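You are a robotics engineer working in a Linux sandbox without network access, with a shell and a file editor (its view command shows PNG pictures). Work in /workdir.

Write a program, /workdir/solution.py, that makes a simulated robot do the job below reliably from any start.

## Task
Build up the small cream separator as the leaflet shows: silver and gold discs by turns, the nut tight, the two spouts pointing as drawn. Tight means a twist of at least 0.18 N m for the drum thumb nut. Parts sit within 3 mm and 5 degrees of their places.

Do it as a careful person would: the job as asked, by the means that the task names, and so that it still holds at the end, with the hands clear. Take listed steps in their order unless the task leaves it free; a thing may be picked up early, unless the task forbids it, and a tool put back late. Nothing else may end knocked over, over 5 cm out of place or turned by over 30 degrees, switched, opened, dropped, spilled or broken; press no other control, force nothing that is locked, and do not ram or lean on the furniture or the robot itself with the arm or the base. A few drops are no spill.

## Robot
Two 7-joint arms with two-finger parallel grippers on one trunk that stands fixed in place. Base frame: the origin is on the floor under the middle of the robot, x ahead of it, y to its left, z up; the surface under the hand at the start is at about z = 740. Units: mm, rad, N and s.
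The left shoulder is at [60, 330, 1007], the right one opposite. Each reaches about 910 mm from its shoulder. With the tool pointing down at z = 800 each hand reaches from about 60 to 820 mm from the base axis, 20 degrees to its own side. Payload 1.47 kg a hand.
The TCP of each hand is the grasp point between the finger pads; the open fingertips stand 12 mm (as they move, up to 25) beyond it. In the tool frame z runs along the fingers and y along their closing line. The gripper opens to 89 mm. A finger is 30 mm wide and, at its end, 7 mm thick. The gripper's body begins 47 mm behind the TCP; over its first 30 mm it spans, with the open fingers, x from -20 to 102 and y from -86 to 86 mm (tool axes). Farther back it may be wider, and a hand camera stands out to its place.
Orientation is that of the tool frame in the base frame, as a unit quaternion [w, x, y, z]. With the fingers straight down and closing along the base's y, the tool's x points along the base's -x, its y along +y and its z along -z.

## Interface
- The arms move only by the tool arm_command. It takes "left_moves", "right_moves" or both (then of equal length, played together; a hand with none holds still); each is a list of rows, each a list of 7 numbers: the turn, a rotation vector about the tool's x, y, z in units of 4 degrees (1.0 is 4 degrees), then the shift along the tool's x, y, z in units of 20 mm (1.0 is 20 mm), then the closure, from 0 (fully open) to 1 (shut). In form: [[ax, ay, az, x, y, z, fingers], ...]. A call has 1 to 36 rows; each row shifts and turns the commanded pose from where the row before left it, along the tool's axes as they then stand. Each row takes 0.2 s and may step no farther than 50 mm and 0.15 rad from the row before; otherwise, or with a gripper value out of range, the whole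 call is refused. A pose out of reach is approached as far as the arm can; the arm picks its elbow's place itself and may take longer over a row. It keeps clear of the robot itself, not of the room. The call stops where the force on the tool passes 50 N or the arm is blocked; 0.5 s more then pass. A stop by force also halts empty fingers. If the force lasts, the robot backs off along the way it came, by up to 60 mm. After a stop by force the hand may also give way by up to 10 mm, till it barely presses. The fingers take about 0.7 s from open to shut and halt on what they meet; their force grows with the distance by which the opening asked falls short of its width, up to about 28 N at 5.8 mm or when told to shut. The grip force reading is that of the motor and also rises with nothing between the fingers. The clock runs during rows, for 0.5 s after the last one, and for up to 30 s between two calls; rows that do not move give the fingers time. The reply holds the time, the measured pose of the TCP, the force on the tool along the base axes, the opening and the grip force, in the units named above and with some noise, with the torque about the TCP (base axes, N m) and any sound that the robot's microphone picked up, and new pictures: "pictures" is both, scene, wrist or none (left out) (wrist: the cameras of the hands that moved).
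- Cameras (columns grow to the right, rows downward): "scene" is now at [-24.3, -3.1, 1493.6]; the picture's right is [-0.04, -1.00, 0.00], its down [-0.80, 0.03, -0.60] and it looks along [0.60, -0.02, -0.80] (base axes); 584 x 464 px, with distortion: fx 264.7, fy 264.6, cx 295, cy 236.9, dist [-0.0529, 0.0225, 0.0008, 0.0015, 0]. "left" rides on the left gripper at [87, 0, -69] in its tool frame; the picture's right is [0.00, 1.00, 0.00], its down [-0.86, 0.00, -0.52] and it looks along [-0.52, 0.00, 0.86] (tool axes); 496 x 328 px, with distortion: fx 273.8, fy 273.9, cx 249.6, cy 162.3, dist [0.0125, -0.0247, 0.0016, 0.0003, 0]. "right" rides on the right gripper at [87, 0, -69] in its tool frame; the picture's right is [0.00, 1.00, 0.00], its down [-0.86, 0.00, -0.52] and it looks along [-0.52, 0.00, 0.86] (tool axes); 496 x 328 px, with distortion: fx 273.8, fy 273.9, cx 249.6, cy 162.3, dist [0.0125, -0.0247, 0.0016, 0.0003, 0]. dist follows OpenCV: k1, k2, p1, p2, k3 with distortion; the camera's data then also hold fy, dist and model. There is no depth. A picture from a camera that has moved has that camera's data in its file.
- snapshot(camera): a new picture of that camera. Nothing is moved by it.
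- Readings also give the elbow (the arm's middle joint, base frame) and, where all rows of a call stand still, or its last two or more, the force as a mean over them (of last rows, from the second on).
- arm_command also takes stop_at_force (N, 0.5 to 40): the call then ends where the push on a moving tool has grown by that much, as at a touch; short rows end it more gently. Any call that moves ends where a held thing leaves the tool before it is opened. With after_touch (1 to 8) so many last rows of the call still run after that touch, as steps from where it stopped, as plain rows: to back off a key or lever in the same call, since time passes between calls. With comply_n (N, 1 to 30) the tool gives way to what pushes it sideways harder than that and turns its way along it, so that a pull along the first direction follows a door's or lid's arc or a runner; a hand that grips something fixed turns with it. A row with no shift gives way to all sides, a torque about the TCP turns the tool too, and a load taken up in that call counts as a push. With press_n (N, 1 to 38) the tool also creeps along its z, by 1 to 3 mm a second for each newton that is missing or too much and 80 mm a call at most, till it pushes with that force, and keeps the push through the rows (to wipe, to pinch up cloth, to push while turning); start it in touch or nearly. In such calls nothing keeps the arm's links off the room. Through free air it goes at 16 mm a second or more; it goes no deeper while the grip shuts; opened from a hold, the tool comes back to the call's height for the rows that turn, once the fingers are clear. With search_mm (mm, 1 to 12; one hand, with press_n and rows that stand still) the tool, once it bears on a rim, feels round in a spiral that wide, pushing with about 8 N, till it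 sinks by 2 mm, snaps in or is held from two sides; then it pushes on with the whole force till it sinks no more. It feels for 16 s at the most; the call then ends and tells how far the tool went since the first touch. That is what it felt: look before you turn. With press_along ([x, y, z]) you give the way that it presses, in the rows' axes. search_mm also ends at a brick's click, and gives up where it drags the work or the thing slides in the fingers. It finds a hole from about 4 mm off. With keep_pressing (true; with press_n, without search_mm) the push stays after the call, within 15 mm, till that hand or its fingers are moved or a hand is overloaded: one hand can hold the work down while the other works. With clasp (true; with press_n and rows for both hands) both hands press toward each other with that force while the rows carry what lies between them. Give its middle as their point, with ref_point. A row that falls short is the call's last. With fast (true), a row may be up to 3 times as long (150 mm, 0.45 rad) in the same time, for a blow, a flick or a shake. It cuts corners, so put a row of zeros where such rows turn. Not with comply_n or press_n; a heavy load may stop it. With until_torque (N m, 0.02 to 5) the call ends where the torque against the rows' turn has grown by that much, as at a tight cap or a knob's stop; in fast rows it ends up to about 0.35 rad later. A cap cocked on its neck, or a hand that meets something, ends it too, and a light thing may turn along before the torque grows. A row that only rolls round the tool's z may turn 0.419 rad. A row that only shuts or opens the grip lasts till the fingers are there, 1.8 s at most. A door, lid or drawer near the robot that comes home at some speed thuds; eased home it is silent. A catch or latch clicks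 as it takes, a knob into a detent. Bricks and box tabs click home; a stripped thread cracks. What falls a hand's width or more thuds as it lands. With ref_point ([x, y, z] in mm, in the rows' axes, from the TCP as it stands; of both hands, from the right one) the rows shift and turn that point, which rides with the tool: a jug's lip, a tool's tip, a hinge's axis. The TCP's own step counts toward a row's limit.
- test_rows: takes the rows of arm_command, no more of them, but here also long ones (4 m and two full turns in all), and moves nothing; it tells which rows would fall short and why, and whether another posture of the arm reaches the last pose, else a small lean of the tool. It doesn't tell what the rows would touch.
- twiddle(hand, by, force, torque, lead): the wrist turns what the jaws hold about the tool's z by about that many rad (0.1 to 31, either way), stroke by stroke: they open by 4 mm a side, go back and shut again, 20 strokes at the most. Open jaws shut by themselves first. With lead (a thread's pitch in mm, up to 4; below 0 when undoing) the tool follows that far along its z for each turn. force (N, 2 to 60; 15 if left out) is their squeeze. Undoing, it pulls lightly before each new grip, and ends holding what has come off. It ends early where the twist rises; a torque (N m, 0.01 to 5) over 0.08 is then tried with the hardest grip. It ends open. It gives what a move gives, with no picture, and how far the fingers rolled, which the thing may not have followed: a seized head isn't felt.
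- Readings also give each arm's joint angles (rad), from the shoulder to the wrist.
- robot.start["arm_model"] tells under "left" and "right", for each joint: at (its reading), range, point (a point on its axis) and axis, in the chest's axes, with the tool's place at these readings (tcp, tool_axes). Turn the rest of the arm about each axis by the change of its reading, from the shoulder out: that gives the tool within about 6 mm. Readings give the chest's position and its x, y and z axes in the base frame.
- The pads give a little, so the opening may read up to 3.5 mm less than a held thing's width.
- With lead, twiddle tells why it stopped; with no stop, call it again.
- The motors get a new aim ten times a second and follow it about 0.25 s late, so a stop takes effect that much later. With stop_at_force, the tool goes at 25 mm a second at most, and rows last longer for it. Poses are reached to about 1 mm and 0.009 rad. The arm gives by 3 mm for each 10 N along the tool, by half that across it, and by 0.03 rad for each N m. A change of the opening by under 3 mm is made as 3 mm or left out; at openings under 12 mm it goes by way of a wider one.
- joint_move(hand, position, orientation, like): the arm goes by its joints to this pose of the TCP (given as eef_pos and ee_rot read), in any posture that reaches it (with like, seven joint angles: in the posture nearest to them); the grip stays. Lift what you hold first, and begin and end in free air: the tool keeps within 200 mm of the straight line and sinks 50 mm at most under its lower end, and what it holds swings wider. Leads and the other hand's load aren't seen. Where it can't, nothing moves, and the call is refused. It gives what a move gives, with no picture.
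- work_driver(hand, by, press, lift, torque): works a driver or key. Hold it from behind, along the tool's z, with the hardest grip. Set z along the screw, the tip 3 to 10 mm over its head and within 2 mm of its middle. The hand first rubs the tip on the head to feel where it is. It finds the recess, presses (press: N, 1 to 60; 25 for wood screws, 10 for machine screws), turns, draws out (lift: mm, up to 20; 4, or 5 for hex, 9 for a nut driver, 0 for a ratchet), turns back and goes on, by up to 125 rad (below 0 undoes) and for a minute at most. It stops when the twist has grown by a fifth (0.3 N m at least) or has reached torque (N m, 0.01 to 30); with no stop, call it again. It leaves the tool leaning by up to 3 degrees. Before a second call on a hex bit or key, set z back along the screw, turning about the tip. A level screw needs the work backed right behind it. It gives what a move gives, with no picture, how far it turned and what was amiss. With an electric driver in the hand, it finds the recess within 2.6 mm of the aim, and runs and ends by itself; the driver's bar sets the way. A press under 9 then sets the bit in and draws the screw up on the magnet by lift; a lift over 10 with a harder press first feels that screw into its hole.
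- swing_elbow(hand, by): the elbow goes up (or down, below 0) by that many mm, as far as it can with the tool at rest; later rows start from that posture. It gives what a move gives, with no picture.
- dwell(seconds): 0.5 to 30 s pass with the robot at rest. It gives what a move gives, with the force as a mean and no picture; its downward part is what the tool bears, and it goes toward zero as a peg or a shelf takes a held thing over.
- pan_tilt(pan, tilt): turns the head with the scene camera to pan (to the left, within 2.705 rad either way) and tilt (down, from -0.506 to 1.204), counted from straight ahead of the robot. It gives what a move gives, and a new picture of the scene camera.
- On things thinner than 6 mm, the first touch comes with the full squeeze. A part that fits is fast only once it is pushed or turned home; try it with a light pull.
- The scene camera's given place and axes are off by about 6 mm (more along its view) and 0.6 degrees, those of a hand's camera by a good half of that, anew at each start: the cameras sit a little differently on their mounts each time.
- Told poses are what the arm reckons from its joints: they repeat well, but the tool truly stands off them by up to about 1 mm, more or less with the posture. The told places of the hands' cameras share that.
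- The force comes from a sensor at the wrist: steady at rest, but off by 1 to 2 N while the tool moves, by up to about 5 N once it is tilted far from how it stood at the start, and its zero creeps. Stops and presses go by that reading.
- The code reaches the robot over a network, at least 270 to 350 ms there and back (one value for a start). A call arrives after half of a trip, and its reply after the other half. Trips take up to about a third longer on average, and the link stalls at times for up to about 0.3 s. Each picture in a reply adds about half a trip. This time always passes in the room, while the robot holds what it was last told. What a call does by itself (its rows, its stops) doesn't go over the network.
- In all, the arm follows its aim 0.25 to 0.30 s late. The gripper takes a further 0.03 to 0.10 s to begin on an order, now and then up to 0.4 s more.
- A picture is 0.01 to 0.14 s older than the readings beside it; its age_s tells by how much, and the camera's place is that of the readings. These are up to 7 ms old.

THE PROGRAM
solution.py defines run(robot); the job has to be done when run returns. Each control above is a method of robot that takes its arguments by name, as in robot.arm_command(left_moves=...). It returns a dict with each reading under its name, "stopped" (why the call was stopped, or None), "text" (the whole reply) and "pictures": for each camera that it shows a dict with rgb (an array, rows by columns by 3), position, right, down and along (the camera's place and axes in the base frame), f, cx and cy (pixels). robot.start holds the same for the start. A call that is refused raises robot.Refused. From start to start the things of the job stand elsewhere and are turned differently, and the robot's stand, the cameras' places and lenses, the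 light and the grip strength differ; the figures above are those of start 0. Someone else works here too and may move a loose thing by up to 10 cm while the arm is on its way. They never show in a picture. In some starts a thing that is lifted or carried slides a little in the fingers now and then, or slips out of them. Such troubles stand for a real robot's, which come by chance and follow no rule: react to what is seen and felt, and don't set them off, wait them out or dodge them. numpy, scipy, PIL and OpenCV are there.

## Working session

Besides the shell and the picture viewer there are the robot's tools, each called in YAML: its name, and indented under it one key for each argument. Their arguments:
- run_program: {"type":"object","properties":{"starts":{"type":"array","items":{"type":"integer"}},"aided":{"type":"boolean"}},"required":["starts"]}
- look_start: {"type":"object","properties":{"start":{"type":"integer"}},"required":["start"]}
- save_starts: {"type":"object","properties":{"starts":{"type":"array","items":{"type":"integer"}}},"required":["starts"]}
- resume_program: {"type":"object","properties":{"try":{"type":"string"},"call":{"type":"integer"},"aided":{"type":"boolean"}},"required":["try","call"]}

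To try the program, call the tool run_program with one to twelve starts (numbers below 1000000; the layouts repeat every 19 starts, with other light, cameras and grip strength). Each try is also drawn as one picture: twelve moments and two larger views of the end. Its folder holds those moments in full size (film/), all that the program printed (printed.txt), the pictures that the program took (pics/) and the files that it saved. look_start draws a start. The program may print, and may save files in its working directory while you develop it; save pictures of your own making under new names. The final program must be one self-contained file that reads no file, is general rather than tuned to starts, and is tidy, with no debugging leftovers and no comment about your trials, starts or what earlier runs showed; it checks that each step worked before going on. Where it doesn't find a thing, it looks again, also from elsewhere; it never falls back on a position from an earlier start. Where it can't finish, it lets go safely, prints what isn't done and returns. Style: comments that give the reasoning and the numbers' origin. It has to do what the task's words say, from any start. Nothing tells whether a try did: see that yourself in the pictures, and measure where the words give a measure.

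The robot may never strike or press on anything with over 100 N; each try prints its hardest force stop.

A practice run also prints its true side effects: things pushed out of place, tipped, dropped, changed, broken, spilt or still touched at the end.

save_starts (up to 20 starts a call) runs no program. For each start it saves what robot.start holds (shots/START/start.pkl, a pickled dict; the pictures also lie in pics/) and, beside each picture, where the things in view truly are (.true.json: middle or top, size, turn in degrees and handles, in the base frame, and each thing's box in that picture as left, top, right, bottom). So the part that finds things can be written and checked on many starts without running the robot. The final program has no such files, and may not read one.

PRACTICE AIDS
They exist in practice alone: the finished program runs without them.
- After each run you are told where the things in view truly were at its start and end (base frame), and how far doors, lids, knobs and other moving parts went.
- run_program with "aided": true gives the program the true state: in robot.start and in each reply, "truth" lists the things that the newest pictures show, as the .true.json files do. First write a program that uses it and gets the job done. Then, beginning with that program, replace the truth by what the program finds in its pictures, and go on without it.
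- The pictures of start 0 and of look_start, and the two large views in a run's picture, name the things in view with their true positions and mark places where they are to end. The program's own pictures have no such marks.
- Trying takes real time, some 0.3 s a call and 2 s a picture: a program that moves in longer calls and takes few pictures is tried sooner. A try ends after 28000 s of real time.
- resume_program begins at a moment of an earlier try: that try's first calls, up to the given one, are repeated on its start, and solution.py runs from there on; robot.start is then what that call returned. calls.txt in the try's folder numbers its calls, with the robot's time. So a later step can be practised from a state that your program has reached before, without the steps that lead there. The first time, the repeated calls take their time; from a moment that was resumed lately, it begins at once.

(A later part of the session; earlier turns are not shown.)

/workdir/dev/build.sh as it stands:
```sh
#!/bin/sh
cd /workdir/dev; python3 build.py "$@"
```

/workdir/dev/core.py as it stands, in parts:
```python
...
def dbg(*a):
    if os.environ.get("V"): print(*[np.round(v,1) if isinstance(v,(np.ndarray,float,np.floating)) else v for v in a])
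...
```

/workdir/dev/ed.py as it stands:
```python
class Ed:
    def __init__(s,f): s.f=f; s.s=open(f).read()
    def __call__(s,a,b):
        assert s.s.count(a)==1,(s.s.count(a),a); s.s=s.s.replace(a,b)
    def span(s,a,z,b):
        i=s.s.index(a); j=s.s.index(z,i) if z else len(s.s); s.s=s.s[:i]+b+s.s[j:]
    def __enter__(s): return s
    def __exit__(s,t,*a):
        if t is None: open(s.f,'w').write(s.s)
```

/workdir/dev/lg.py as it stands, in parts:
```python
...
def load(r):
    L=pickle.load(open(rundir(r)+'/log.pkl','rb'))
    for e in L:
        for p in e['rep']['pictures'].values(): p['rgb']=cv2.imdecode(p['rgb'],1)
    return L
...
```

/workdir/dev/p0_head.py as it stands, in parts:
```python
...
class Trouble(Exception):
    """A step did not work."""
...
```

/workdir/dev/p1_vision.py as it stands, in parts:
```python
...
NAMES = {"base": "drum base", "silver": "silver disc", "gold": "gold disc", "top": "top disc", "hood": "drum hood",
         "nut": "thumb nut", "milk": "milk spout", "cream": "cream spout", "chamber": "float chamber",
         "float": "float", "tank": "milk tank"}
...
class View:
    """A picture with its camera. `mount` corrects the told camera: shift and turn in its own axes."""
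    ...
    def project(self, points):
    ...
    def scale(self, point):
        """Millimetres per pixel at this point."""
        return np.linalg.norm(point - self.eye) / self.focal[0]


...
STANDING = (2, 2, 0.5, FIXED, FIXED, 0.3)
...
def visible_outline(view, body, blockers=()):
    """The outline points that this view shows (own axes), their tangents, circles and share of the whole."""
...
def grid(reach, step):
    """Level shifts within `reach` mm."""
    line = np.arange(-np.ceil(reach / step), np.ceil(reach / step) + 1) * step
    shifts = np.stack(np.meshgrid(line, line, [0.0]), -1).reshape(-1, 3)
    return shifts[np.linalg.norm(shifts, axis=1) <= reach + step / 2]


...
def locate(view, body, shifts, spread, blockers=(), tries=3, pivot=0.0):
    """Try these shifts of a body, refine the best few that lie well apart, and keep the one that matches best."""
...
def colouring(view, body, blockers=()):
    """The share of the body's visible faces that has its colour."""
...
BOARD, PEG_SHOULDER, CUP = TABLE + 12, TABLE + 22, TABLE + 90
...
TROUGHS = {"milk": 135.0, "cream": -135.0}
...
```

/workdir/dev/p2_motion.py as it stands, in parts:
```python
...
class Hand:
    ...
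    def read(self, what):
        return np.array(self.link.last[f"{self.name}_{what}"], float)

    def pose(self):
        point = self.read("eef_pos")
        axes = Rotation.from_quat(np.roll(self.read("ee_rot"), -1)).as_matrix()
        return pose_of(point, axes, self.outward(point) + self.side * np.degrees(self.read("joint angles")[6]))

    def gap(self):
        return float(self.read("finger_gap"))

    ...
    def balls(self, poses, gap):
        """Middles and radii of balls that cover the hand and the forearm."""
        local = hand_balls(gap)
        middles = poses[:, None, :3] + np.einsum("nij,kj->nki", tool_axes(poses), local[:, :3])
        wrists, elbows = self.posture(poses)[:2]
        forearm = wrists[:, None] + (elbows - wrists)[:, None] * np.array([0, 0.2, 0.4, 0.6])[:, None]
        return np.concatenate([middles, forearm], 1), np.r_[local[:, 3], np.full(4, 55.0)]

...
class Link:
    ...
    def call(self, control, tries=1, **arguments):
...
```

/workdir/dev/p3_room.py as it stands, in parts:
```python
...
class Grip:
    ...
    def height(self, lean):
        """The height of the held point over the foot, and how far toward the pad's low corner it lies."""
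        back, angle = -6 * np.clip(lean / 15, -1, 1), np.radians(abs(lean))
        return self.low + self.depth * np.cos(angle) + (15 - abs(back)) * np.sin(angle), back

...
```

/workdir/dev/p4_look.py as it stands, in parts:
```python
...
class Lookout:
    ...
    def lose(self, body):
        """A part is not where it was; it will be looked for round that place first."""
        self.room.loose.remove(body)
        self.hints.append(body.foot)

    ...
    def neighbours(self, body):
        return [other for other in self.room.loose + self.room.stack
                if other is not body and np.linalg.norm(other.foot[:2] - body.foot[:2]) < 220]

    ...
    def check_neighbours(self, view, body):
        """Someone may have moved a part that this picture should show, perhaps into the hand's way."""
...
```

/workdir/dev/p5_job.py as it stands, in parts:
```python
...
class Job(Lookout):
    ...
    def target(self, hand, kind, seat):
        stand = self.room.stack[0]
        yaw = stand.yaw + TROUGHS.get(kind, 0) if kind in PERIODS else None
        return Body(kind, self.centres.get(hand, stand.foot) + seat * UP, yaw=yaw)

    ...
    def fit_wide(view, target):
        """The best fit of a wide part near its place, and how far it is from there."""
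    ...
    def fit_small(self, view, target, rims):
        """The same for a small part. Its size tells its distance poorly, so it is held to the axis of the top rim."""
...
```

```bash
cd /workdir/dev; mkdir -p bak5; cp p[0-5]_*.py bak5/; cat > /tmp/e.py <<'E'
from ed import Ed
with Ed('p2_motion.py') as r:
    r('''             (0, half + 8, tip - 45, 14), (0, 40 + 0.42 * gap, -45 - 0.27 * gap, 13),
''','''             (0, half + 8, tip - 45, 14), *((x, 40 + 0.42 * gap, -45 - 0.27 * gap, 15) for x in (-10, 10)),
''')
    r('''    def command(self, poses, **options):''','''    def blot_out(self, view):
        """Strike this whole arm, as it now stands, out of the head camera's picture."""
        middles, radii = self.balls(self.pose()[None], self.gap())
        limbs = np.linspace([middles[0, -4], self.shoulder], self.read("elbow"), 8).reshape(-1, 3)
        for middle, radius in zip([*middles[0], *limbs], [*radii, *[55] * len(limbs)]):
            pixel = np.round(view.project(middle)).astype(int).tolist()
            cv2.circle(view.clear, pixel, int((radius + 10) / view.scale(middle)), 0, -1)

    def command(self, poses, **options):''')
with Ed('p4_look.py') as r:
    r('''    def read_socket(self, base):''','''    def glance(self):
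        view = View(self.link.call("snapshot", camera="scene")["pictures"]["scene"])
        for hand in self.hands:
            hand.blot_out(view)
        for body in self.tall_parts():
            blockers = self.neighbours(body)
            seen = locate(view, body, grid(15, 1.5), STANDING, blockers)
            dbg("  glance", body.kind, seen.foot - body.foot, seen.merit, visible_outline(view, body, blockers)[3], colouring(view, seen, blockers))

    def read_socket(self, base):''')
    r('''    def measure(self, hand, view, guess, floor):''','''    def tall_parts(self):
        """The loose parts that reach up to where a hand's body passes when its fingers are at the table."""
        return [body for body in self.room.loose if body.shape.height > 35]

    def lose_round(self, point):
        """After an unforeseen touch at this point, the tall parts round it are looked for anew."""
        for body in self.tall_parts():
            if np.linalg.norm((body.foot - point)[:2]) < 300:
                self.lose(body)

    def measure(self, hand, view, guess, floor):''')
with Ed('p5_job.py') as r:
    r('''        self.check_neighbours(view, body)
''','''        self.check_neighbours(view, body)
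        self.glance()
''')
    r('''            self.lose(body)
            raise Trouble(f"the fingers met something over the {NAMES[body.kind]}")''','''            self.lose(body)
            self.lose_round(body.foot)
            raise Trouble(f"the hand met something over the {NAMES[body.kind]}")''')
    r('''        on_rings = target.shape.wide or target.kind == "float"
''','''        on_rings = target.kind in ON_RINGS
''')
    r('''            if short <= allowed and aside.any():''','''            if short > allowed and target.foot[2] < BOARD:
                self.lose_round(target.foot)
                raise Trouble(f"something is in the way of setting the {NAMES[target.kind]} down")
            if short <= allowed and aside.any():''')
    r('''# Each ring has 1.7 mm of play''','''# These parts stand loose on a ring; the others are held by the drum's stem.
ON_RINGS = ("milk", "cream", "chamber", "float", "tank")
# Each ring has 1.7 mm of play''')
    r('''    def fit_wide(view, target):
        """The best fit of a wide part near its place, and how far it is from there."""''','''    def fit_on_rings(view, target):
        """The best fit of a part near its place on the rings, and how far it is from there."""''')
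    r('''    def fit_small(self, view, target, rims):
        """The same for a small part. Its size tells its distance poorly, so it is held to the axis of the top rim."""''','''    def fit_on_stem(self, view, target, rims):
        """The same for a part of the drum. Its size tells its distance poorly, so it is held to the top rim's axis."""''')
    r('''        play = 0.3 if target.kind == "float" else 0.03
        spread = (play, play, 3, 0.02, 0.02, 0.3)
''','''        spread = (0.03, 0.03, 3, 0.02, 0.02, 0.3)
''')
    r('''        seen, miss = self.fit_wide(view, target) if target.shape.wide else self.fit_small(view, target, rims)
''','''        on_rings = target.kind in ON_RINGS
        seen, miss = self.fit_on_rings(view, target) if on_rings else self.fit_on_stem(view, target, rims)
''')
    r('''        # The fingers hide a trough from some sides.
''','''        # From straight above, a trough shows its direction and the float its place, whatever their height.
        lean = 31 if kind in (*TROUGHS, "float") else 0
        # The fingers hide a trough from some sides.
''')
    r('''190, 31 if kind in TROUGHS else 0, swing)''','''190, lean, swing)''')
E
PYTHONPATH=. python3 /tmp/e.py; ./build.sh; (time python3 dry.py $(seq 0 9)) > /tmp/d1.txt 2>&1 & cd /workdir/dev; python3 dry.py $(seq 10 18) > /tmp/d2.txt 2>&1; wait; cat /tmp/d1.txt /tmp/d2.txt
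```

```text
0 bas:l30/0.1 sil:l55/0.2 gol:l55/0.1 sil:l55/0.1 gol:l55/0.2 sil:l55/0.1 top:l55/0.1 hoo:l90/0.1 nut:l30/0.1 mil:r30/0.1 cre:r55/0.1 cha:r30/0.2 flo:r30/0.1 tan:l30/0.1 6s
1 bas:r55/0.1 sil:l55/0.1 gol:l90/0.1 sil:r55/0.1 gol:r55/0.1 sil:r55/0.1 top:l55/0.1 hoo:r30/0.1 nut:r30/0.1 mil:r30/0.1 cre:r30/0.2 cha:r30/0.1 flo:r30/0.1 tan:l30/0.1 7s
2 bas:r30/0.1 sil:r55/0.2 gol:r90/0.2 sil:r90/0.2 gol:r90/0.2 sil:r90/0.2 top:r55/0.1 hoo:r30/0.1 nut:r30/0.1 mil:r30/0.1 cre:r55/0.1 cha:r130/0.2 flo:r30/0.1 tan:l30/0.1 6s
3 bas:r30/0.1 sil:r55/0.1 gol:r55/0.1 sil:r55/0.1 gol:l55/0.1 sil:r55/0.1 top:l55/0.1 hoo:r30/0.1 nut:r130/0.1 mil:r55/0.1 cre:r30/0.1 cha:r30/0.1 flo:r30/0.1 tan:l130/0.1 5s
4 bas:l30/0.1 sil:r55/0.1 gol:r55/0.1 sil:r55/0.1 gol:r55/0.1 sil:r55/0.1 top:r55/0.1 hoo:r130/0.1 nut:r30S/0.0>[640. -60.] nut:r90/0.1 mil:r55/0.1 cre:r55/0.1 cha:r55/0.2 flo:r30/0.1 tan:l30/0.1 6s
5 bas:r30/0.1 sil:r55/0.1 gol:r90/0.2 sil:r90/0.1 gol:r90/0.2 sil:r90/0.2 top:r55/0.1 hoo:r90/0.1 nut:r30S/0.0>[660. -20.] nut:r30/0.1 mil:r30/0.1 cre:r55/0.1 cha:r30/0.2 flo:r30/0.1 tan:l30/0.1 6s
6 bas:r30/0.1 sil:r55/0.1 gol:r55/0.1 sil:r55/0.1 gol:r55/0.1 sil:r55/0.2 top:r55/0.1 hoo:r130/0.1 nut:r130/0.1 mil:r30/0.1 cre:r30/0.1 cha:r30/0.1 flo:r30/0.1 tan:l30/0.1 6s
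7 bas:r30/0.1 sil:r130/0.4 gol:l55/0.1 sil:l55/0.1 gol:l90/0.1 sil:l55/0.1 top:l55/0.1 hoo:r90/0.1 nut:r130/0.1 mil:r30/0.1 cre:r130/0.1 cha:r30/0.1 flo:r30/0.1 tan:r55/0.1 5s
8 bas:r130/0.1 sil:r130/0.1 gol:r130/0.1 sil:r55/0.2 gol:r55/0.1 sil:r130/0.2 top:r55/0.1 hoo:r130/0.1 nut:r130/0.1 mil:r30/0.1 cre:r130/0.1 cha:r30/0.1 flo:r30/0.1 tan:l30/0.1 6s
9 bas:r30/0.1 sil:r130/0.2 gol:r130/0.3 sil:r130/0.4 gol:l55/0.1 sil:r55/0.1 top:l55/0.1 hoo:r90/0.1 nut:r90/0.1 mil:r30/0.1 cre:r30/0.1 cha:r30/0.1 flo:r30/0.1 tan:l130/0.1 5s

real	1m3.935s
user	1m1.920s
sys	0m1.640s
10 bas:r30/0.1 sil:l55/0.1 gol:l55/0.1 sil:l55/0.1 gol:l90/0.1 sil:l55/0.1 top:l55/0.1 hoo:r90/0.1 nut:r30S/0.0>[ 500. -220.] nut:r130/0.1 mil:r30/0.1 cre:r55/0.1 cha:r30/0.1 flo:r55/0.1 tan:l30/0.1 6s
11 bas:r130/0.1 sil:r90/0.2 gol:l55/0.1 sil:r55/0.2 gol:r55/0.1 sil:l55/0.1 top:l55/0.1 hoo:l30/0.1 nut:r130/0.1 mil:r55/0.1 cre:r55/0.1 cha:r30/0.1 flo:r30/0.1 tan:l30/0.1 6s
12 bas:r30/0.1 sil:l55/0.1 gol:l55/0.1 sil:l55/0.1 gol:r55/0.1 sil:r55/0.2 top:l55/0.1 hoo:r130/0.1 nut:l30/0.1 mil:r30/0.1 cre:r55/0.1 cha:r130/0.2 flo:r30/0.1 tan:l30/0.1 6s
13 bas:l30/0.1 sil:l55/0.1 gol:l55/0.1 sil:l55/0.1 gol:r55/0.2 sil:r55/0.2 top:l55/0.1 hoo:r30/0.1 nut:r130/0.1 mil:r55/0.1 cre:r55/0.1 cha:r30/0.1 flo:r30/0.1 tan:l30/0.1 6s
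14 bas:r30/0.1 sil:r55/0.1 gol:r130/0.3 sil:r55/0.1 gol:r55/0.1 sil:r130/0.4 top:r55/0.1 hoo:r90/0.1 nut:r30/0.1 mil:r55/0.1 cre:r55/0.1 cha:r55/0.1 flo:r130/0.1 tan:l30/0.1 6s
15 bas:l30/0.1 sil:l55/0.1 gol:l55/0.1 sil:l55/0.1 gol:l55/0.1 sil:l55/0.1 top:l55/0.1 hoo:l90/0.1 nut:r130/0.1 mil:r30/0.1 cre:r55/0.1 cha:r30/0.1 flo:r30/0.1 tan:l30/0.1 6s
16 bas:l30/0.1 sil:l55/0.1 gol:l55/0.1 sil:l55/0.1 gol:l55/0.1 sil:l55/0.1 top:l55/0.1 hoo:r30/0.1 nut:l30S/0.0>[720. 180.] nut:l30/0.1 mil:r30/0.1 cre:r30/0.1 cha:r30/0.1 flo:r30/0.1 tan:l30/0.1 6s
17 bas:r30/0.1 sil:l55/0.1 gol:l90/0.1 sil:l55/0.1 gol:l55/0.1 sil:l55/0.2 top:l55/0.1 hoo:r30/0.1 nut:r130/0.1 mil:r30/0.1 cre:r130/0.1 cha:r30/0.1 flo:r30/0.1 tan:l30/0.1 6s
18 bas:r30/0.1 sil:r55/0.1 gol:r130/0.3 sil:r130/0.4 gol:l55/0.1 sil:l55/0.1 top:l55/0.1 hoo:r90/0.1 nut:r130/0.1 mil:r30/0.1 cre:r30/0.1 cha:r30/0.1 flo:r30/0.1 tan:l30/0.1 6s
```

run_program:
  starts: [73,72,71,42,58]
  aided: true

```text
start 73: the program ran to its end; ended at 1008 s after 230 calls; force stops 0; side effects: none; picture: runs/037_start73/film.png
truly, at the start (base frame, mm): drum base middle [378.0, 118.0, 779.0], turned 118.0 degrees; cone disc middle [458.0, 311.0, 771.0], turned -91.0 degrees; cone disc middle [372.0, 400.0, 771.0], turned -91.0 degrees; cone disc middle [369.0, 224.0, 771.0], turned -91.0 degrees; cone disc middle [457.0, 223.0, 771.0], turned -91.0 degrees; cone disc middle [370.0, 312.0, 771.0], turned -91.0 degrees; top disc middle [460.0, 399.0, 775.0], turned -91.0 degrees; drum hood middle [357.0, -44.0, 770.0], turned -29.0 degrees; milk spout middle [405.0, -220.0, 759.0], turned 159.0 degrees; cream spout middle [640.0, -218.0, 759.0], turned -100.0 degrees; float chamber middle [528.0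, -427.0, 762.0], turned 27.0 degrees; float middle [664.0, -394.0, 752.0], turned -54.0 degrees; milk tank middle [642.0, 312.0, 794.0], turned 148.0 degrees; drum thumb nut middle [789.0, 63.0, 746.0], turned -122.0 degrees; peg board middle [414.0, 311.0, 760.0], turned -91.0 degrees; separator stand crank middle [652.0, 0.0, 781.0], turned to 0.0 degrees (shut 0.0, open 360.0)
truly, at the end (base frame, mm): drum base middle [551.0, -1.0, 874.0], turned 90.0 degrees; cone disc middle [550.0, -1.0, 854.0], turned -105.0 degrees; cone disc middle [810.0, 213.0, 748.0], turned 143.0 degrees; cone disc middle [551.0, -1.0, 864.0], turned -109.0 degrees; cone disc middle [551.0, 0.0, 859.0], turned -107.0 degrees; cone disc middle [370.0, 312.0, 770.0], turned -90.0 degrees; top disc middle [460.0, 399.0, 775.0], turned -91.0 degrees; drum hood middle [357.0, -44.0, 770.0], turned -29.0 degrees; milk spout middle [405.0, -220.0, 759.0], turned 159.0 degrees; cream spout middle [640.0, -218.0, 759.0], turned -100.0 degrees; float chamber middle [528.0, -427.0, 762.0], turned 27.0 degrees; float middle [664.0, -394.0, 752.0], turned -54.0 degrees; milk tank middle [642.0, 312.0, 794.0], turned 148.0 degrees; drum thumb nut middle [789.0, 63.0, 746.0], turned -122.0 degrees; peg board middle [414.0, 311.0, 760.0], turned -91.0 degrees
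truly, parts that move: separator stand crank turns from 0 (shut) to 360 (open) degrees: 0 at the start, 0 to 0 on the way, 0 at the end
Trouble: the gold disc has shifted in the fingers.
Trouble: the gold disc has shifted in the fingers.
Trouble: the gold disc has gone from under the hand.
Trouble: no hand can take the gold disc.
Trouble: the gold disc was not found.
Trouble: no hand can take the gold disc.
Not done: gold disc, silver disc, top disc, drum hood, thumb nut, milk spout, cream spout, float chamber, float, milk tank.
calls 230 cpu 168.2

start 72: the program ran to its end; ended at 831 s after 242 calls; force stops 0; side effects: none; picture: runs/037_start72/film.png
truly, at the start (base frame, mm): drum base middle [387.0, 71.0, 779.0], turned -7.0 degrees; cone disc middle [477.0, 270.0, 771.0], turned -94.0 degrees; cone disc middle [395.0, 364.0, 771.0], turned -94.0 degrees; cone disc middle [384.0, 188.0, 771.0], turned -94.0 degrees; cone disc middle [472.0, 182.0, 771.0], turned -94.0 degrees; cone disc middle [390.0, 276.0, 771.0], turned -94.0 degrees; top disc middle [483.0, 358.0, 775.0], turned -94.0 degrees; drum hood middle [420.0, -40.0, 770.0], turned -16.0 degrees; milk spout middle [448.0, -213.0, 759.0], turned -85.0 degrees; cream spout middle [634.0, -213.0, 759.0], turned -75.0 degrees; float chamber middle [500.0, -412.0, 762.0], turned 44.0 degrees; float middle [696.0, -393.0, 752.0], turned -65.0 degrees; milk tank middle [653.0, 187.0, 794.0], turned -32.0 degrees; drum thumb nut middle [470.0, 71.0, 746.0], turned 55.0 degrees; peg board middle [434.0, 273.0, 760.0], turned -94.0 degrees; separator stand crank middle [652.0, 0.0, 781.0], turned to 0.0 degrees (shut 0.0, open 360.0)
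truly, at the end (base frame, mm): milk spout middle [527.0, 22.0, 863.0], turned 135.0 degrees; cream spout middle [527.0, -23.0, 893.0], turned -135.0 degrees; float chamber middle [550.0, 0.0, 926.0], turned 89.0 degrees; milk tank middle [550.0, 0.0, 995.0], turned -52.0 degrees; peg board middle [434.0, 273.0, 760.0], turned -94.0 degrees
truly, parts that move: separator stand crank turns from 0 (shut) to 360 (open) degrees: 0 at the start, 0 to 0 on the way, 0 at the end
The separator is built up.
calls 242 cpu 31.3

start 71: the program ran to its end; ended at 832 s after 241 calls; force stops 0; side effects: none; picture: runs/037_start71/film.png
truly, at the start (base frame, mm): drum base middle [496.0, -34.0, 779.0], turned -114.0 degrees; cone disc middle [560.0, 170.0, 771.0], turned -84.0 degrees; cone disc middle [464.0, 249.0, 771.0], turned -84.0 degrees; cone disc middle [482.0, 74.0, 771.0], turned -84.0 degrees; cone disc middle [570.0, 83.0, 771.0], turned -84.0 degrees; cone disc middle [473.0, 161.0, 771.0], turned -84.0 degrees; top disc middle [551.0, 258.0, 775.0], turned -84.0 degrees; drum hood middle [525.0, -190.0, 770.0], turned -3.0 degrees; milk spout middle [491.0, -368.0, 759.0], turned -93.0 degrees; cream spout middle [739.0, -304.0, 759.0], turned -103.0 degrees; float chamber middle [580.0, -559.0, 762.0], turned 172.0 degrees; float middle [602.0, -321.0, 752.0], turned 84.0 degrees; milk tank middle [791.0, 104.0, 794.0], turned -129.0 degrees; drum thumb nut middle [628.0, -11.0, 746.0], turned 91.0 degrees; peg board middle [517.0, 166.0, 760.0], turned -84.0 degrees; separator stand crank middle [752.0, -150.0, 781.0], turned to 0.0 degrees (shut 0.0, open 360.0)
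truly, at the end (base frame, mm): milk spout middle [627.0, -126.0, 863.0], turned 135.0 degrees; cream spout middle [627.0, -174.0, 893.0], turned -135.0 degrees; float chamber middle [650.0, -150.0, 926.0], turned -157.0 degrees; milk tank middle [651.0, -150.0, 995.0], turned -132.0 degrees
truly, parts that move: separator stand crank turns from 0 (shut) to 360 (open) degrees: 0 at the start, 0 to 0 on the way, 0 at the end
The separator is built up.
calls 241 cpu 30.5

start 42: the program ran to its end; ended at 954 s after 277 calls; force stops 0; side effects: none; picture: runs/037_start42/film.png
truly, at the start (base frame, mm): drum base middle [722.0, 67.0, 779.0], turned 114.0 degrees; cone disc middle [477.0, 66.0, 771.0], turned -89.0 degrees; cone disc middle [388.0, 153.0, 771.0], turned -89.0 degrees; cone disc middle [390.0, -23.0, 771.0], turned -89.0 degrees; cone disc middle [478.0, -22.0, 771.0], turned -89.0 degrees; cone disc middle [389.0, 65.0, 771.0], turned -89.0 degrees; top disc middle [476.0, 154.0, 775.0], turned -89.0 degrees; drum hood middle [447.0, -172.0, 770.0], turned 50.0 degrees; milk spout middle [404.0, -371.0, 759.0], turned -89.0 degrees; cream spout middle [632.0, -340.0, 759.0], turned 18.0 degrees; float chamber middle [427.0, -589.0, 762.0], turned 78.0 degrees; float middle [652.0, -488.0, 752.0], turned -1.0 degrees; milk tank middle [689.0, 247.0, 794.0], turned -167.0 degrees; drum thumb nut middle [767.0, -49.0, 746.0], turned -103.0 degrees; peg board middle [433.0, 66.0, 760.0], turned -89.0 degrees; separator stand crank middle [652.0, -150.0, 781.0], turned to 0.0 degrees (shut 0.0, open 360.0)
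truly, at the end (base frame, mm): milk spout middle [527.0, -127.0, 863.0], turned 135.0 degrees; cream spout middle [526.0, -173.0, 893.0], turned -136.0 degrees; float chamber middle [551.0, -150.0, 926.0], turned 134.0 degrees; milk tank middle [550.0, -150.0, 995.0], turned 153.0 degrees
truly, parts that move: separator stand crank turns from 0 (shut) to 360 (open) degrees: 0 at the start, 0 to 0 on the way, 0 at the end
Trouble: the right hand stopped short (stopped in row 5 (right hand): the held thing left the tool; the commanded pose is now the measured one).
The separator is built up.
calls 277 cpu 66.9

start 58: the program ran to its end; ended at 862 s after 245 calls; force stops 0; side effects: none; picture: runs/037_start58/film.png
truly, at the start (base frame, mm): drum base middle [636.0, -55.0, 779.0], turned 158.0 degrees; cone disc middle [413.0, 195.0, 771.0], turned -96.0 degrees; cone disc middle [335.0, 292.0, 771.0], turned -96.0 degrees; cone disc middle [316.0, 117.0, 771.0], turned -96.0 degrees; cone disc middle [403.0, 107.0, 771.0], turned -96.0 degrees; cone disc middle [325.0, 204.0, 771.0], turned -96.0 degrees; top disc middle [422.0, 282.0, 775.0], turned -96.0 degrees; drum hood middle [362.0, -87.0, 770.0], turned -31.0 degrees; milk spout middle [354.0, -312.0, 759.0], turned 140.0 degrees; cream spout middle [572.0, -276.0, 759.0], turned 118.0 degrees; float chamber middle [372.0, -524.0, 762.0], turned -131.0 degrees; float middle [615.0, -474.0, 752.0], turned -20.0 degrees; milk tank middle [659.0, 218.0, 794.0], turned -96.0 degrees; drum thumb nut middle [537.0, 39.0, 746.0], turned -44.0 degrees; peg board middle [369.0, 199.0, 760.0], turned -96.0 degrees; separator stand crank middle [602.0, -100.0, 781.0], turned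 to 0.0 degrees (shut 0.0, open 360.0)
truly, at the end (base frame, mm): milk spout middle [478.0, -76.0, 863.0], turned 135.0 degrees; cream spout middle [477.0, -123.0, 893.0], turned -135.0 degrees; float chamber middle [501.0, -100.0, 926.0], turned -72.0 degrees; milk tank middle [500.0, -100.0, 995.0], turned -129.0 degrees
truly, parts that move: separator stand crank turns from 0 (shut) to 360 (open) degrees: 0 at the start, 0 to 0 on the way, -0 at the end
The separator is built up.
calls 245 cpu 31.4
```

```bash
cd /workdir/dev; grep -v glance ../runs/037_start73/dbg.txt | sed -n '58,150p' | cut -c1-220
```

```text
[77] held [ 0.52  0.37 -0.5 ] tip 0.89 0.95 0.87 0.96 54.5
[80] placed 0.5 [ 0.  -0.4  0.6] 54.5 [0. 0. 0.]
[83] check silver [-0.   -0.   -2.53] tip 1.77 0.81 0.99
[83] ===== gold left [369.44 401.87 777.09  13.08   0.     0.  ] [548.03  -0.18 881.49 -34.09   0.     0.  ] -49.58
[84] look gold [-0.4  -2.31  0.15] 0.99 1.0
[87] down 0.98 0.82
[88] gap 54.0 18.1 [-0.1 -0.1  0.7]
[88] shut [-0.87 -0.11  0.  ] 0.9 0.3
[89] held [ 0.59 -0.26 -0.26] tip 0.9 0.98 0.78 0.9 54.0
[90] held [-0.95  0.2  -0.89] tip 0.47 0.36 0.26 0.9 53.2
[90] TROUBLE the gold disc has shifted in the fingers 
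[99] search ['gold'] [370.4 400.6 740. ] 0
[100]   strays gold [([370.0, 400.0, 770.0], 0.98), ([453.0, 310.0, 770.0], 0.43), ([454.0, 240.0, 770.0], 0.46), ([366.0, 398.0, 748.0], 0.71), ([370.0, 412.0, 748.0], 0.69), ([466.0, 252.0, 748.0], 0.71), ([470.0, 345.
[103]   measure gold [370.6  399.41 771.13] tip 0.66 low 22.56 0.95
[103] ===== gold left [370.51 399.45 777.09  42.62   0.     0.  ] [548.03  -0.18 881.49  -4.09   0.     0.  ] -44.92
[104] look gold [ 0.56 -0.95  0.04] 0.99 1.0
[107] down 0.99 0.83
[108] gap 54.0 18.3 [ 0.5 -0.5  0.4]
[108] shut [-0.2   0.28  0.  ] 1.0 0.29
[109] held [0.38 0.24 0.01] tip 0.76 0.96 0.59 1.0 54.0
[110] held [ 0.24  0.54 -1.41] tip 1.1 0.43 0.34 1.0 53.6
[110] TROUBLE the gold disc has shifted in the fingers 
[111]   TEXT arm_command ['stopped in row 15 (left hand): the held thing left the tool; the commanded pose is now the measured one']
[117] search ['gold'] [383.8 369.4 740. ] 0
[118]   strays gold [([403.0, 353.0, 770.0], 0.63), ([453.0, 309.0, 770.0], 0.41), ([388.0, 361.0, 748.0], 0.82), ([462.0, 252.0, 748.0], 0.79), ([469.0, 347.0, 748.0], 0.95)]
[121]   measure gold [482.87 334.96 747.65] tip 82.33 low -21.2 0.64
[125]   measure gold [400.68 350.63 761.3 ] tip 179.31 low 12.9 0.88
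[125] ===== gold left [402.21 356.23 782.11  75.   -45.     0.  ] [720.   180.   767.85  62.19  50.     0.  ] 68.06
[126] look gold [ 0.99 -1.45  0.5 ] 0.85 0.88
[129] down 0.9 0.33
[130] gap 55.5 22.4 [ 0.6 -0.2  0.7]
[130] shut [-0.2  -3.09 -0.  ] 0.65 -0.01
[134] swung [ 0.89  0.48 -2.25  0.22 -0.08 -0.25] 55.2 85.84
[135] rolled [ 1.9   3.1  -2.15  0.27  0.34 -0.08] 54.0 [0.3 3.2 7.2] [55.68]
[137] search ['gold'] [720. 180. 740.] 0
[138]   strays gold [([719.0, 179.0, 770.0], 0.69), ([719.0, 178.0, 748.0], 1.0), ([720.0, 179.0, 748.0], 1.0)]
[141]   measure gold [719.63 178.06 749.65] tip 0.78 low 1.02 0.98
[141] ===== gold left [719.52 178.09 763.09 -30.     0.     0.  ] [548.03  -0.18 889.49 -64.09   0.     0.  ] -53.05
[141] unwind [-14.9   52.08  57.12  67.78 -42.    80.5  -95.68] [ 311.8  351.2 1165.2]
[144] look gold [ 0.19  0.05 -0.02] 1.0 0.98
[149] touch -4.54 -3.19 [-1.2  0.2  3.8]
[149] down 0.18 0.85
[149] TROUBLE the gold disc has gone from under the hand 
[154] search ['gold'] [719.71 178.13 740.  ] 0
[155]   strays gold [([801.0, 210.0, 770.0], 0.73), ([807.0, 213.0, 748.0], 0.97), ([802.0, 211.0, 748.0], 0.97)]
[157]   measure gold [807.58 212.8  746.81] tip 0.42 low -1.65 0.99
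[157] TROUBLE no hand can take the gold disc 
[163] search ['gold'] [807.53 212.83 740.  ] 0
[164]   strays gold [([807.0, 213.0, 770.0], 0.72), ([807.0, 213.0, 748.0], 1.0)]
[164] search ['gold'] [807.53 212.83 740.  ] 80
[165]   strays gold [([807.0, 213.0, 770.0], 0.73), ([807.0, 213.0, 748.0], 1.0)]
[165] search ['gold'] [807.53 212.83 740.  ] -80
[166]   strays gold [([808.0, 213.0, 770.0], 0.68), ([808.0, 213.0, 748.0], 1.0), ([472.0, 205.0, 748.0], 0.79)]
[168]   measure gold [485.36 203.55 760.18] tip 132.29 low 4.09 0.32
[168] search ['gold'] [380. 300. 740.] 60
[170]   strays gold [([367.0, 403.0, 770.0], 0.44), ([356.0, 417.0, 748.0], 0.72), ([467.0, 344.0, 748.0], 0.64), ([355.0, 362.0, 748.0], 0.7)]
[173]   measure gold [341.15 395.72 748.86] tip 94.74 low -18.49 0.58
[175]   measure gold [339.74 365.85 770.38] tip 91.18 low 2.52 0.43
[175] search ['gold'] [700. 300. 740.] 60
[176]   strays gold [([800.0, 219.0, 770.0], 0.74), ([807.0, 213.0, 748.0], 0.97), ([468.0, 350.0, 748.0], 0.71), ([458.0, 256.0, 748.0], 0.6), ([395.0, 366.0, 748.0], 0.83)]
[178]   measure gold [391.26 346.48 769.04] tip 100.13 low 2.66 0.51
[178] search ['gold'] [380.  30. 740.] 60
[179]   strays gold [([452.0, 207.0, 770.0], 0.4), ([468.0, 258.0, 748.0], 0.86), ([424.0, 345.0, 748.0], 0.76), ([462.0, 352.0, 748.0], 0.7)]
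[182]   measure gold [481.3  266.02 752.83] tip 75.35 low -16.33 0.74
[184]   measure gold [433.75 313.98 753.69] tip 96.23 low -13.42 0.63
[184] search ['gold'] [700.  30. 740.] 60
[185]   strays gold [([802.0, 202.0, 770.0], 0.52), ([475.0, 208.0, 770.0], 0.54), ([807.0, 213.0, 748.0], 0.94), ([459.0, 219.0, 748.0], 0.54), ([381.0, 206.0, 748.0], 0.83)]
[187]   measure gold [376.86 199.09 747.41] tip 116.02 low -14.77 0.5
[187] search ['gold'] [ 380. -240.  740.] 60
[189]   strays gold []
[189] search ['gold'] [ 700. -240.  740.] 60
[190]   strays gold []
[190] search ['gold'] [ 380. -510.  740.] 60
[191]   strays gold []
[191] search ['gold'] [ 700. -510.  740.] 60
[192]   strays gold []
[192] search ['gold'] [380. 300. 740.] -60
[194]   strays gold [([449.0, 245.0, 770.0], 0.43), ([365.0, 245.0, 770.0], 0.42), ([454.0, 230.0, 748.0], 0.42), ([466.0, 307.0, 748.0], 0.43), ([466.0, 344.0, 748.0], 0.68), ([400.0, 407.0, 748.0], 0.69)]
[197]   measure gold [415.35 399.03 760.5 ] tip 62.81 low -8.16 0.43
[199]   measure gold [483.06 333.36 749.65] tip 66.66 low -19.33 0.53
[199] search ['gold'] [700. 300. 740.] -60
[200]   strays gold [([800.0, 218.0, 770.0], 0.64), ([807.0, 212.0, 748.0], 0.93), ([409.0, 296.0, 748.0], 0.68)]
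[202]   measure gold [408.8  295.4  750.04] tip 82.74 low -18.78 0.46
[202] search ['gold'] [380.  30. 740.] -60
[203]   strays gold []
[203] search ['gold'] [700.  30. 740.] -60
[204]   strays gold [([801.0, 200.0, 770.0], 0.66), ([472.0, 207.0, 770.0], 0.45), ([808.0, 212.0, 748.0], 0.92)]
[204] search ['gold'] [ 380. -240.  740.] -60
[207]   strays gold []
[207] search ['gold'] [ 700. -240.  740.] -60
[208]   strays gold [([605.0, -218.0, 748.0], 0.69), ([694.0, -176.0, 748.0], 0.72)]
[210]   measure gold [ 685.84 -175.21  753.82] tip 71.88 low -15.36 0.71
[212]   measure gold [ 632.1  -226.09  752.32] tip 82.94 low -16.48 0.66
```

```bash
cd /workdir/dev; grep -h glance ../runs/037_start72/dbg.txt | cut -c1-100 | head -70
```

```text
[29]   glance tank [0. 0. 0.] 0.0 0.0 0.0
[29]   glance milk [ 8.59  2.95 -0.03] 0.83 1.0 0.82
[29]   glance cream [7.47 8.35 0.  ] 0.75 1.0 1.0
[29]   glance chamber [5.24 4.97 0.02] 0.92 1.0 1.0
[29]   glance hood [ 2.43  1.41 -0.02] 0.98 0.95 0.97
[29]   glance base [ 0.49 -0.55  0.07] 0.79 0.69 0.99
[43]   glance tank [-0.25  4.44 -0.12] 0.79 0.6 0.94
[43]   glance milk [ 8.52  2.91 -0.03] 0.82 1.0 0.82
[43]   glance cream [6.46 8.56 0.03] 0.8 1.0 1.0
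[43]   glance chamber [ 5.69  4.94 -0.02] 0.85 1.0 1.0
[43]   glance hood [ 2.45  1.41 -0.02] 0.97 0.95 0.97
[57]   glance tank [-5.3   0.85  0.06] 0.86 0.41 0.9
[57]   glance milk [ 8.49  2.87 -0.03] 0.81 1.0 0.84
[57]   glance cream [0.7  8.49 0.05] 0.79 1.0 1.0
[57]   glance chamber [4.83 5.58 0.03] 0.87 1.0 1.0
[57]   glance hood [ 2.45  1.42 -0.02] 0.97 0.95 0.97
[71]   glance tank [-1.83  2.54  0.  ] 0.69 0.84 0.92
[71]   glance milk [ 8.49  2.88 -0.03] 0.82 1.0 0.84
[71]   glance cream [6.51 8.46 0.04] 0.83 1.0 1.0
[71]   glance chamber [5.14 5.01 0.01] 0.92 1.0 1.0
[71]   glance hood [ 2.47  1.42 -0.02] 0.98 0.95 0.97
[85]   glance tank [-0.93  4.45 -0.06] 0.78 1.0 0.94
[85]   glance milk [ 8.46  2.98 -0.03] 0.82 1.0 0.82
[85]   glance cream [0.66 8.49 0.04] 0.8 1.0 1.0
[85]   glance chamber [ 5.75  4.87 -0.02] 0.87 1.0 1.0
[85]   glance hood [ 2.46  1.41 -0.02] 0.97 0.95 0.97
[99]   glance tank [-1.22  2.78 -0.05] 0.76 1.0 0.93
[99]   glance milk [ 8.5   2.93 -0.03] 0.82 1.0 0.82
[99]   glance cream [ 2.42 10.12  0.05] 0.75 1.0 1.0
[99]   glance chamber [ 5.68  4.93 -0.02] 0.87 1.0 1.0
[99]   glance hood [ 2.42  1.4  -0.02] 0.98 0.95 0.97
[113]   glance tank [-0.9   4.49 -0.06] 0.8 1.0 0.95
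[113]   glance milk [ 8.48  2.88 -0.03] 0.81 1.0 0.84
[113]   glance cream [0.69 8.38 0.05] 0.8 1.0 1.0
[113]   glance chamber [4.93 5.6  0.03] 0.9 1.0 1.0
[113]   glance hood [ 2.46  1.42 -0.02] 0.98 0.95 0.96
[129]   glance tank [-1.24  2.74 -0.05] 0.76 1.0 0.93
[129]   glance milk [ 8.69  2.8  -0.01] 0.76 0.94 0.87
[129]   glance cream [0. 0. 0.] 0.0 0.0 0.0
[129]   glance chamber [0. 0. 0.] 0.0 0.0 0.0
[129]   glance hood [ 2.56  0.96 -0.02] 0.86 0.44 0.94
[143]   glance tank [ 0.1   4.39 -0.09] 0.75 0.54 0.92
[143]   glance milk [ 7.69  1.92 -0.  ] 0.77 0.99 0.89
[143]   glance cream [0. 0. 0.] 0.0 0.0 0.0
[143]   glance chamber [5.24 4.97 0.02] 0.89 0.99 1.0
[173]   glance tank [-1.2   2.8  -0.05] 0.76 1.0 0.93
[173]   glance milk [ 8.77  1.91 -0.02] 0.75 0.47 0.85
[173]   glance cream [0. 0. 0.] 0.0 0.0 0.0
[173]   glance chamber [0. 0. 0.] 0.0 0.0 0.0
[187]   glance tank [-1.19  2.79 -0.05] 0.75 1.0 0.93
[187]   glance cream [6.48 8.44 0.03] 0.82 1.0 1.0
[187]   glance chamber [ 5.86  4.85 -0.01] 0.83 1.0 1.0
[201]   glance tank [-1.32  2.67 -0.06] 0.75 1.0 0.94
[201]   glance chamber [ 7.29  4.76 -0.09] 0.8 0.99 1.0
[215]   glance tank [-1.22  2.74 -0.05] 0.76 1.0 0.93
[230]   glance tank [ 0.07  4.54 -0.09] 0.76 0.85 0.94
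```

```bash
cd /workdir/dev; python3 - <<'E'
from lg import *
L=load('37:73')
for e in L[87:117]+L[143:150]:
    r=e['rep']; T=[t for t in r.get('truth',[]) if t['name']=='cone disc']
    p=np.array(r['left_eef_pos']); t=min(T,key=lambda t:np.linalg.norm(np.array(t['centre'])-p)) if T else None
    print(e['n'],e['tag'],e['call'],r['time_s'],p,r['left_finger_gap'],r['left_wrist_force'],t and (np.array(t['centre'])-p,t['tilt']),(r['stopped'] or '')[:70], len(e['args'].get('left_moves',[])))
E
python3 lg.py 37:73 88,89,90,91,109,110,144,149 2 4 130,90,370,328
```

```text
88 shut arm_command 294.9 [369.1 400.2 777.7] 54.0 [-0.1, -0.1, 0.7] (array([ 1.9,  0.8, -6.7]), 1)  2
89 lift arm_command 297.0 [369.5 399.6 808.5] 54.0 [-0.1, -0.2, 0.5] (array([ 2.5,  0.4, -7.5]), 1)  5
90 hover arm_command 302.6 [548.7  -0.8 950.3] 53.2 [-0.3, -0.4, 0.2] (array([ 1.3, -2.2, -4.3]), 10)  21
91 recover arm_command 307.7 [370.8 400.7 823. ] 53.2 [0.1, -0.4, 0.3] (array([ 3.2, -0.7, -5. ]), 11)  18
92 recover arm_command 311.4 [370.9 400.4 793.1] 53.2 [0.3, 0.0, 0.7] (array([ 3.1, -0.4, -5.1]), 11)  13
93 recover arm_command 315.0 [370.4 400.6 777.3] 53.2 [0.8, -0.2, 1.4] (array([ 2.6, -0.6, -5.3]), 11) stopped in row 14 (left hand): the force on the tool changed by as muc 14
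94 release arm_command 316.5 [370.3 400.6 777.3] 65.2 [0.6, -0.3, 0.6] (array([ 2.7, -0.6, -6.3]), 0)  2
95 release arm_command 318.6 [371.1 400.4 817.1] 65.2 [-0.1, -0.1, 0.6] (array([  1.9,  -0.4, -46.1]), 0)  6
96 release arm_command 322.3 [ 339.8  560.7 1069.8] 65.2 [-0.1, -0.5, 1.0] (array([  33.2, -160.7, -298.8]), 0)  13
97 release joint_move 324.5 [ 339.7  560.6 1069.7] 65.2 [0.0, -0.3, 0.5] (array([  33.3, -160.6, -298.7]), 0)  0
98 release joint_move 325.6 [ 339.7  560.4 1070. ] 65.2 [-0.2, -0.4, 0.8] (array([  33.3, -160.4, -299. ]), 0)  0
99 release joint_move 327.0 [ 339.6  560.5 1070. ] 65.2 [-0.4, -0.3, 0.8] (array([  33.4, -160.5, -299. ]), 0)  0
100 search arm_command 330.5 [381.6 402.8 998.4] 0.0 [-0.5, -0.3, 1.1] (array([  -8.6,   -2.8, -227.4]), 0)  11
101 measure arm_command 340.6 [331.3 442.2 940.7] 0.0 [0.0, -0.3, 1.0] (array([  41.7,  -42.2, -169.7]), 0)  23
102 measure arm_command 349.0 [352.6 345.  940.4] 0.0 [0.1, 0.0, 1.1] (array([  17.4,  -33. , -169.4]), 0)  36
103 measure arm_command 350.2 [352.5 345.  940.3] 0.0 [-0.1, -0.2, 1.2] (array([  17.5,  -33. , -169.3]), 0)  1
104 look arm_command 362.4 [370.2 398.8 842.1] 74.4 [0.2, -0.3, 0.6] (array([  2.8,   1.2, -71.1]), 0)  25Traceback (most recent call last):
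  File "<stdin>", line 5, in <module>
KeyError: 'left_eef_pos'
```

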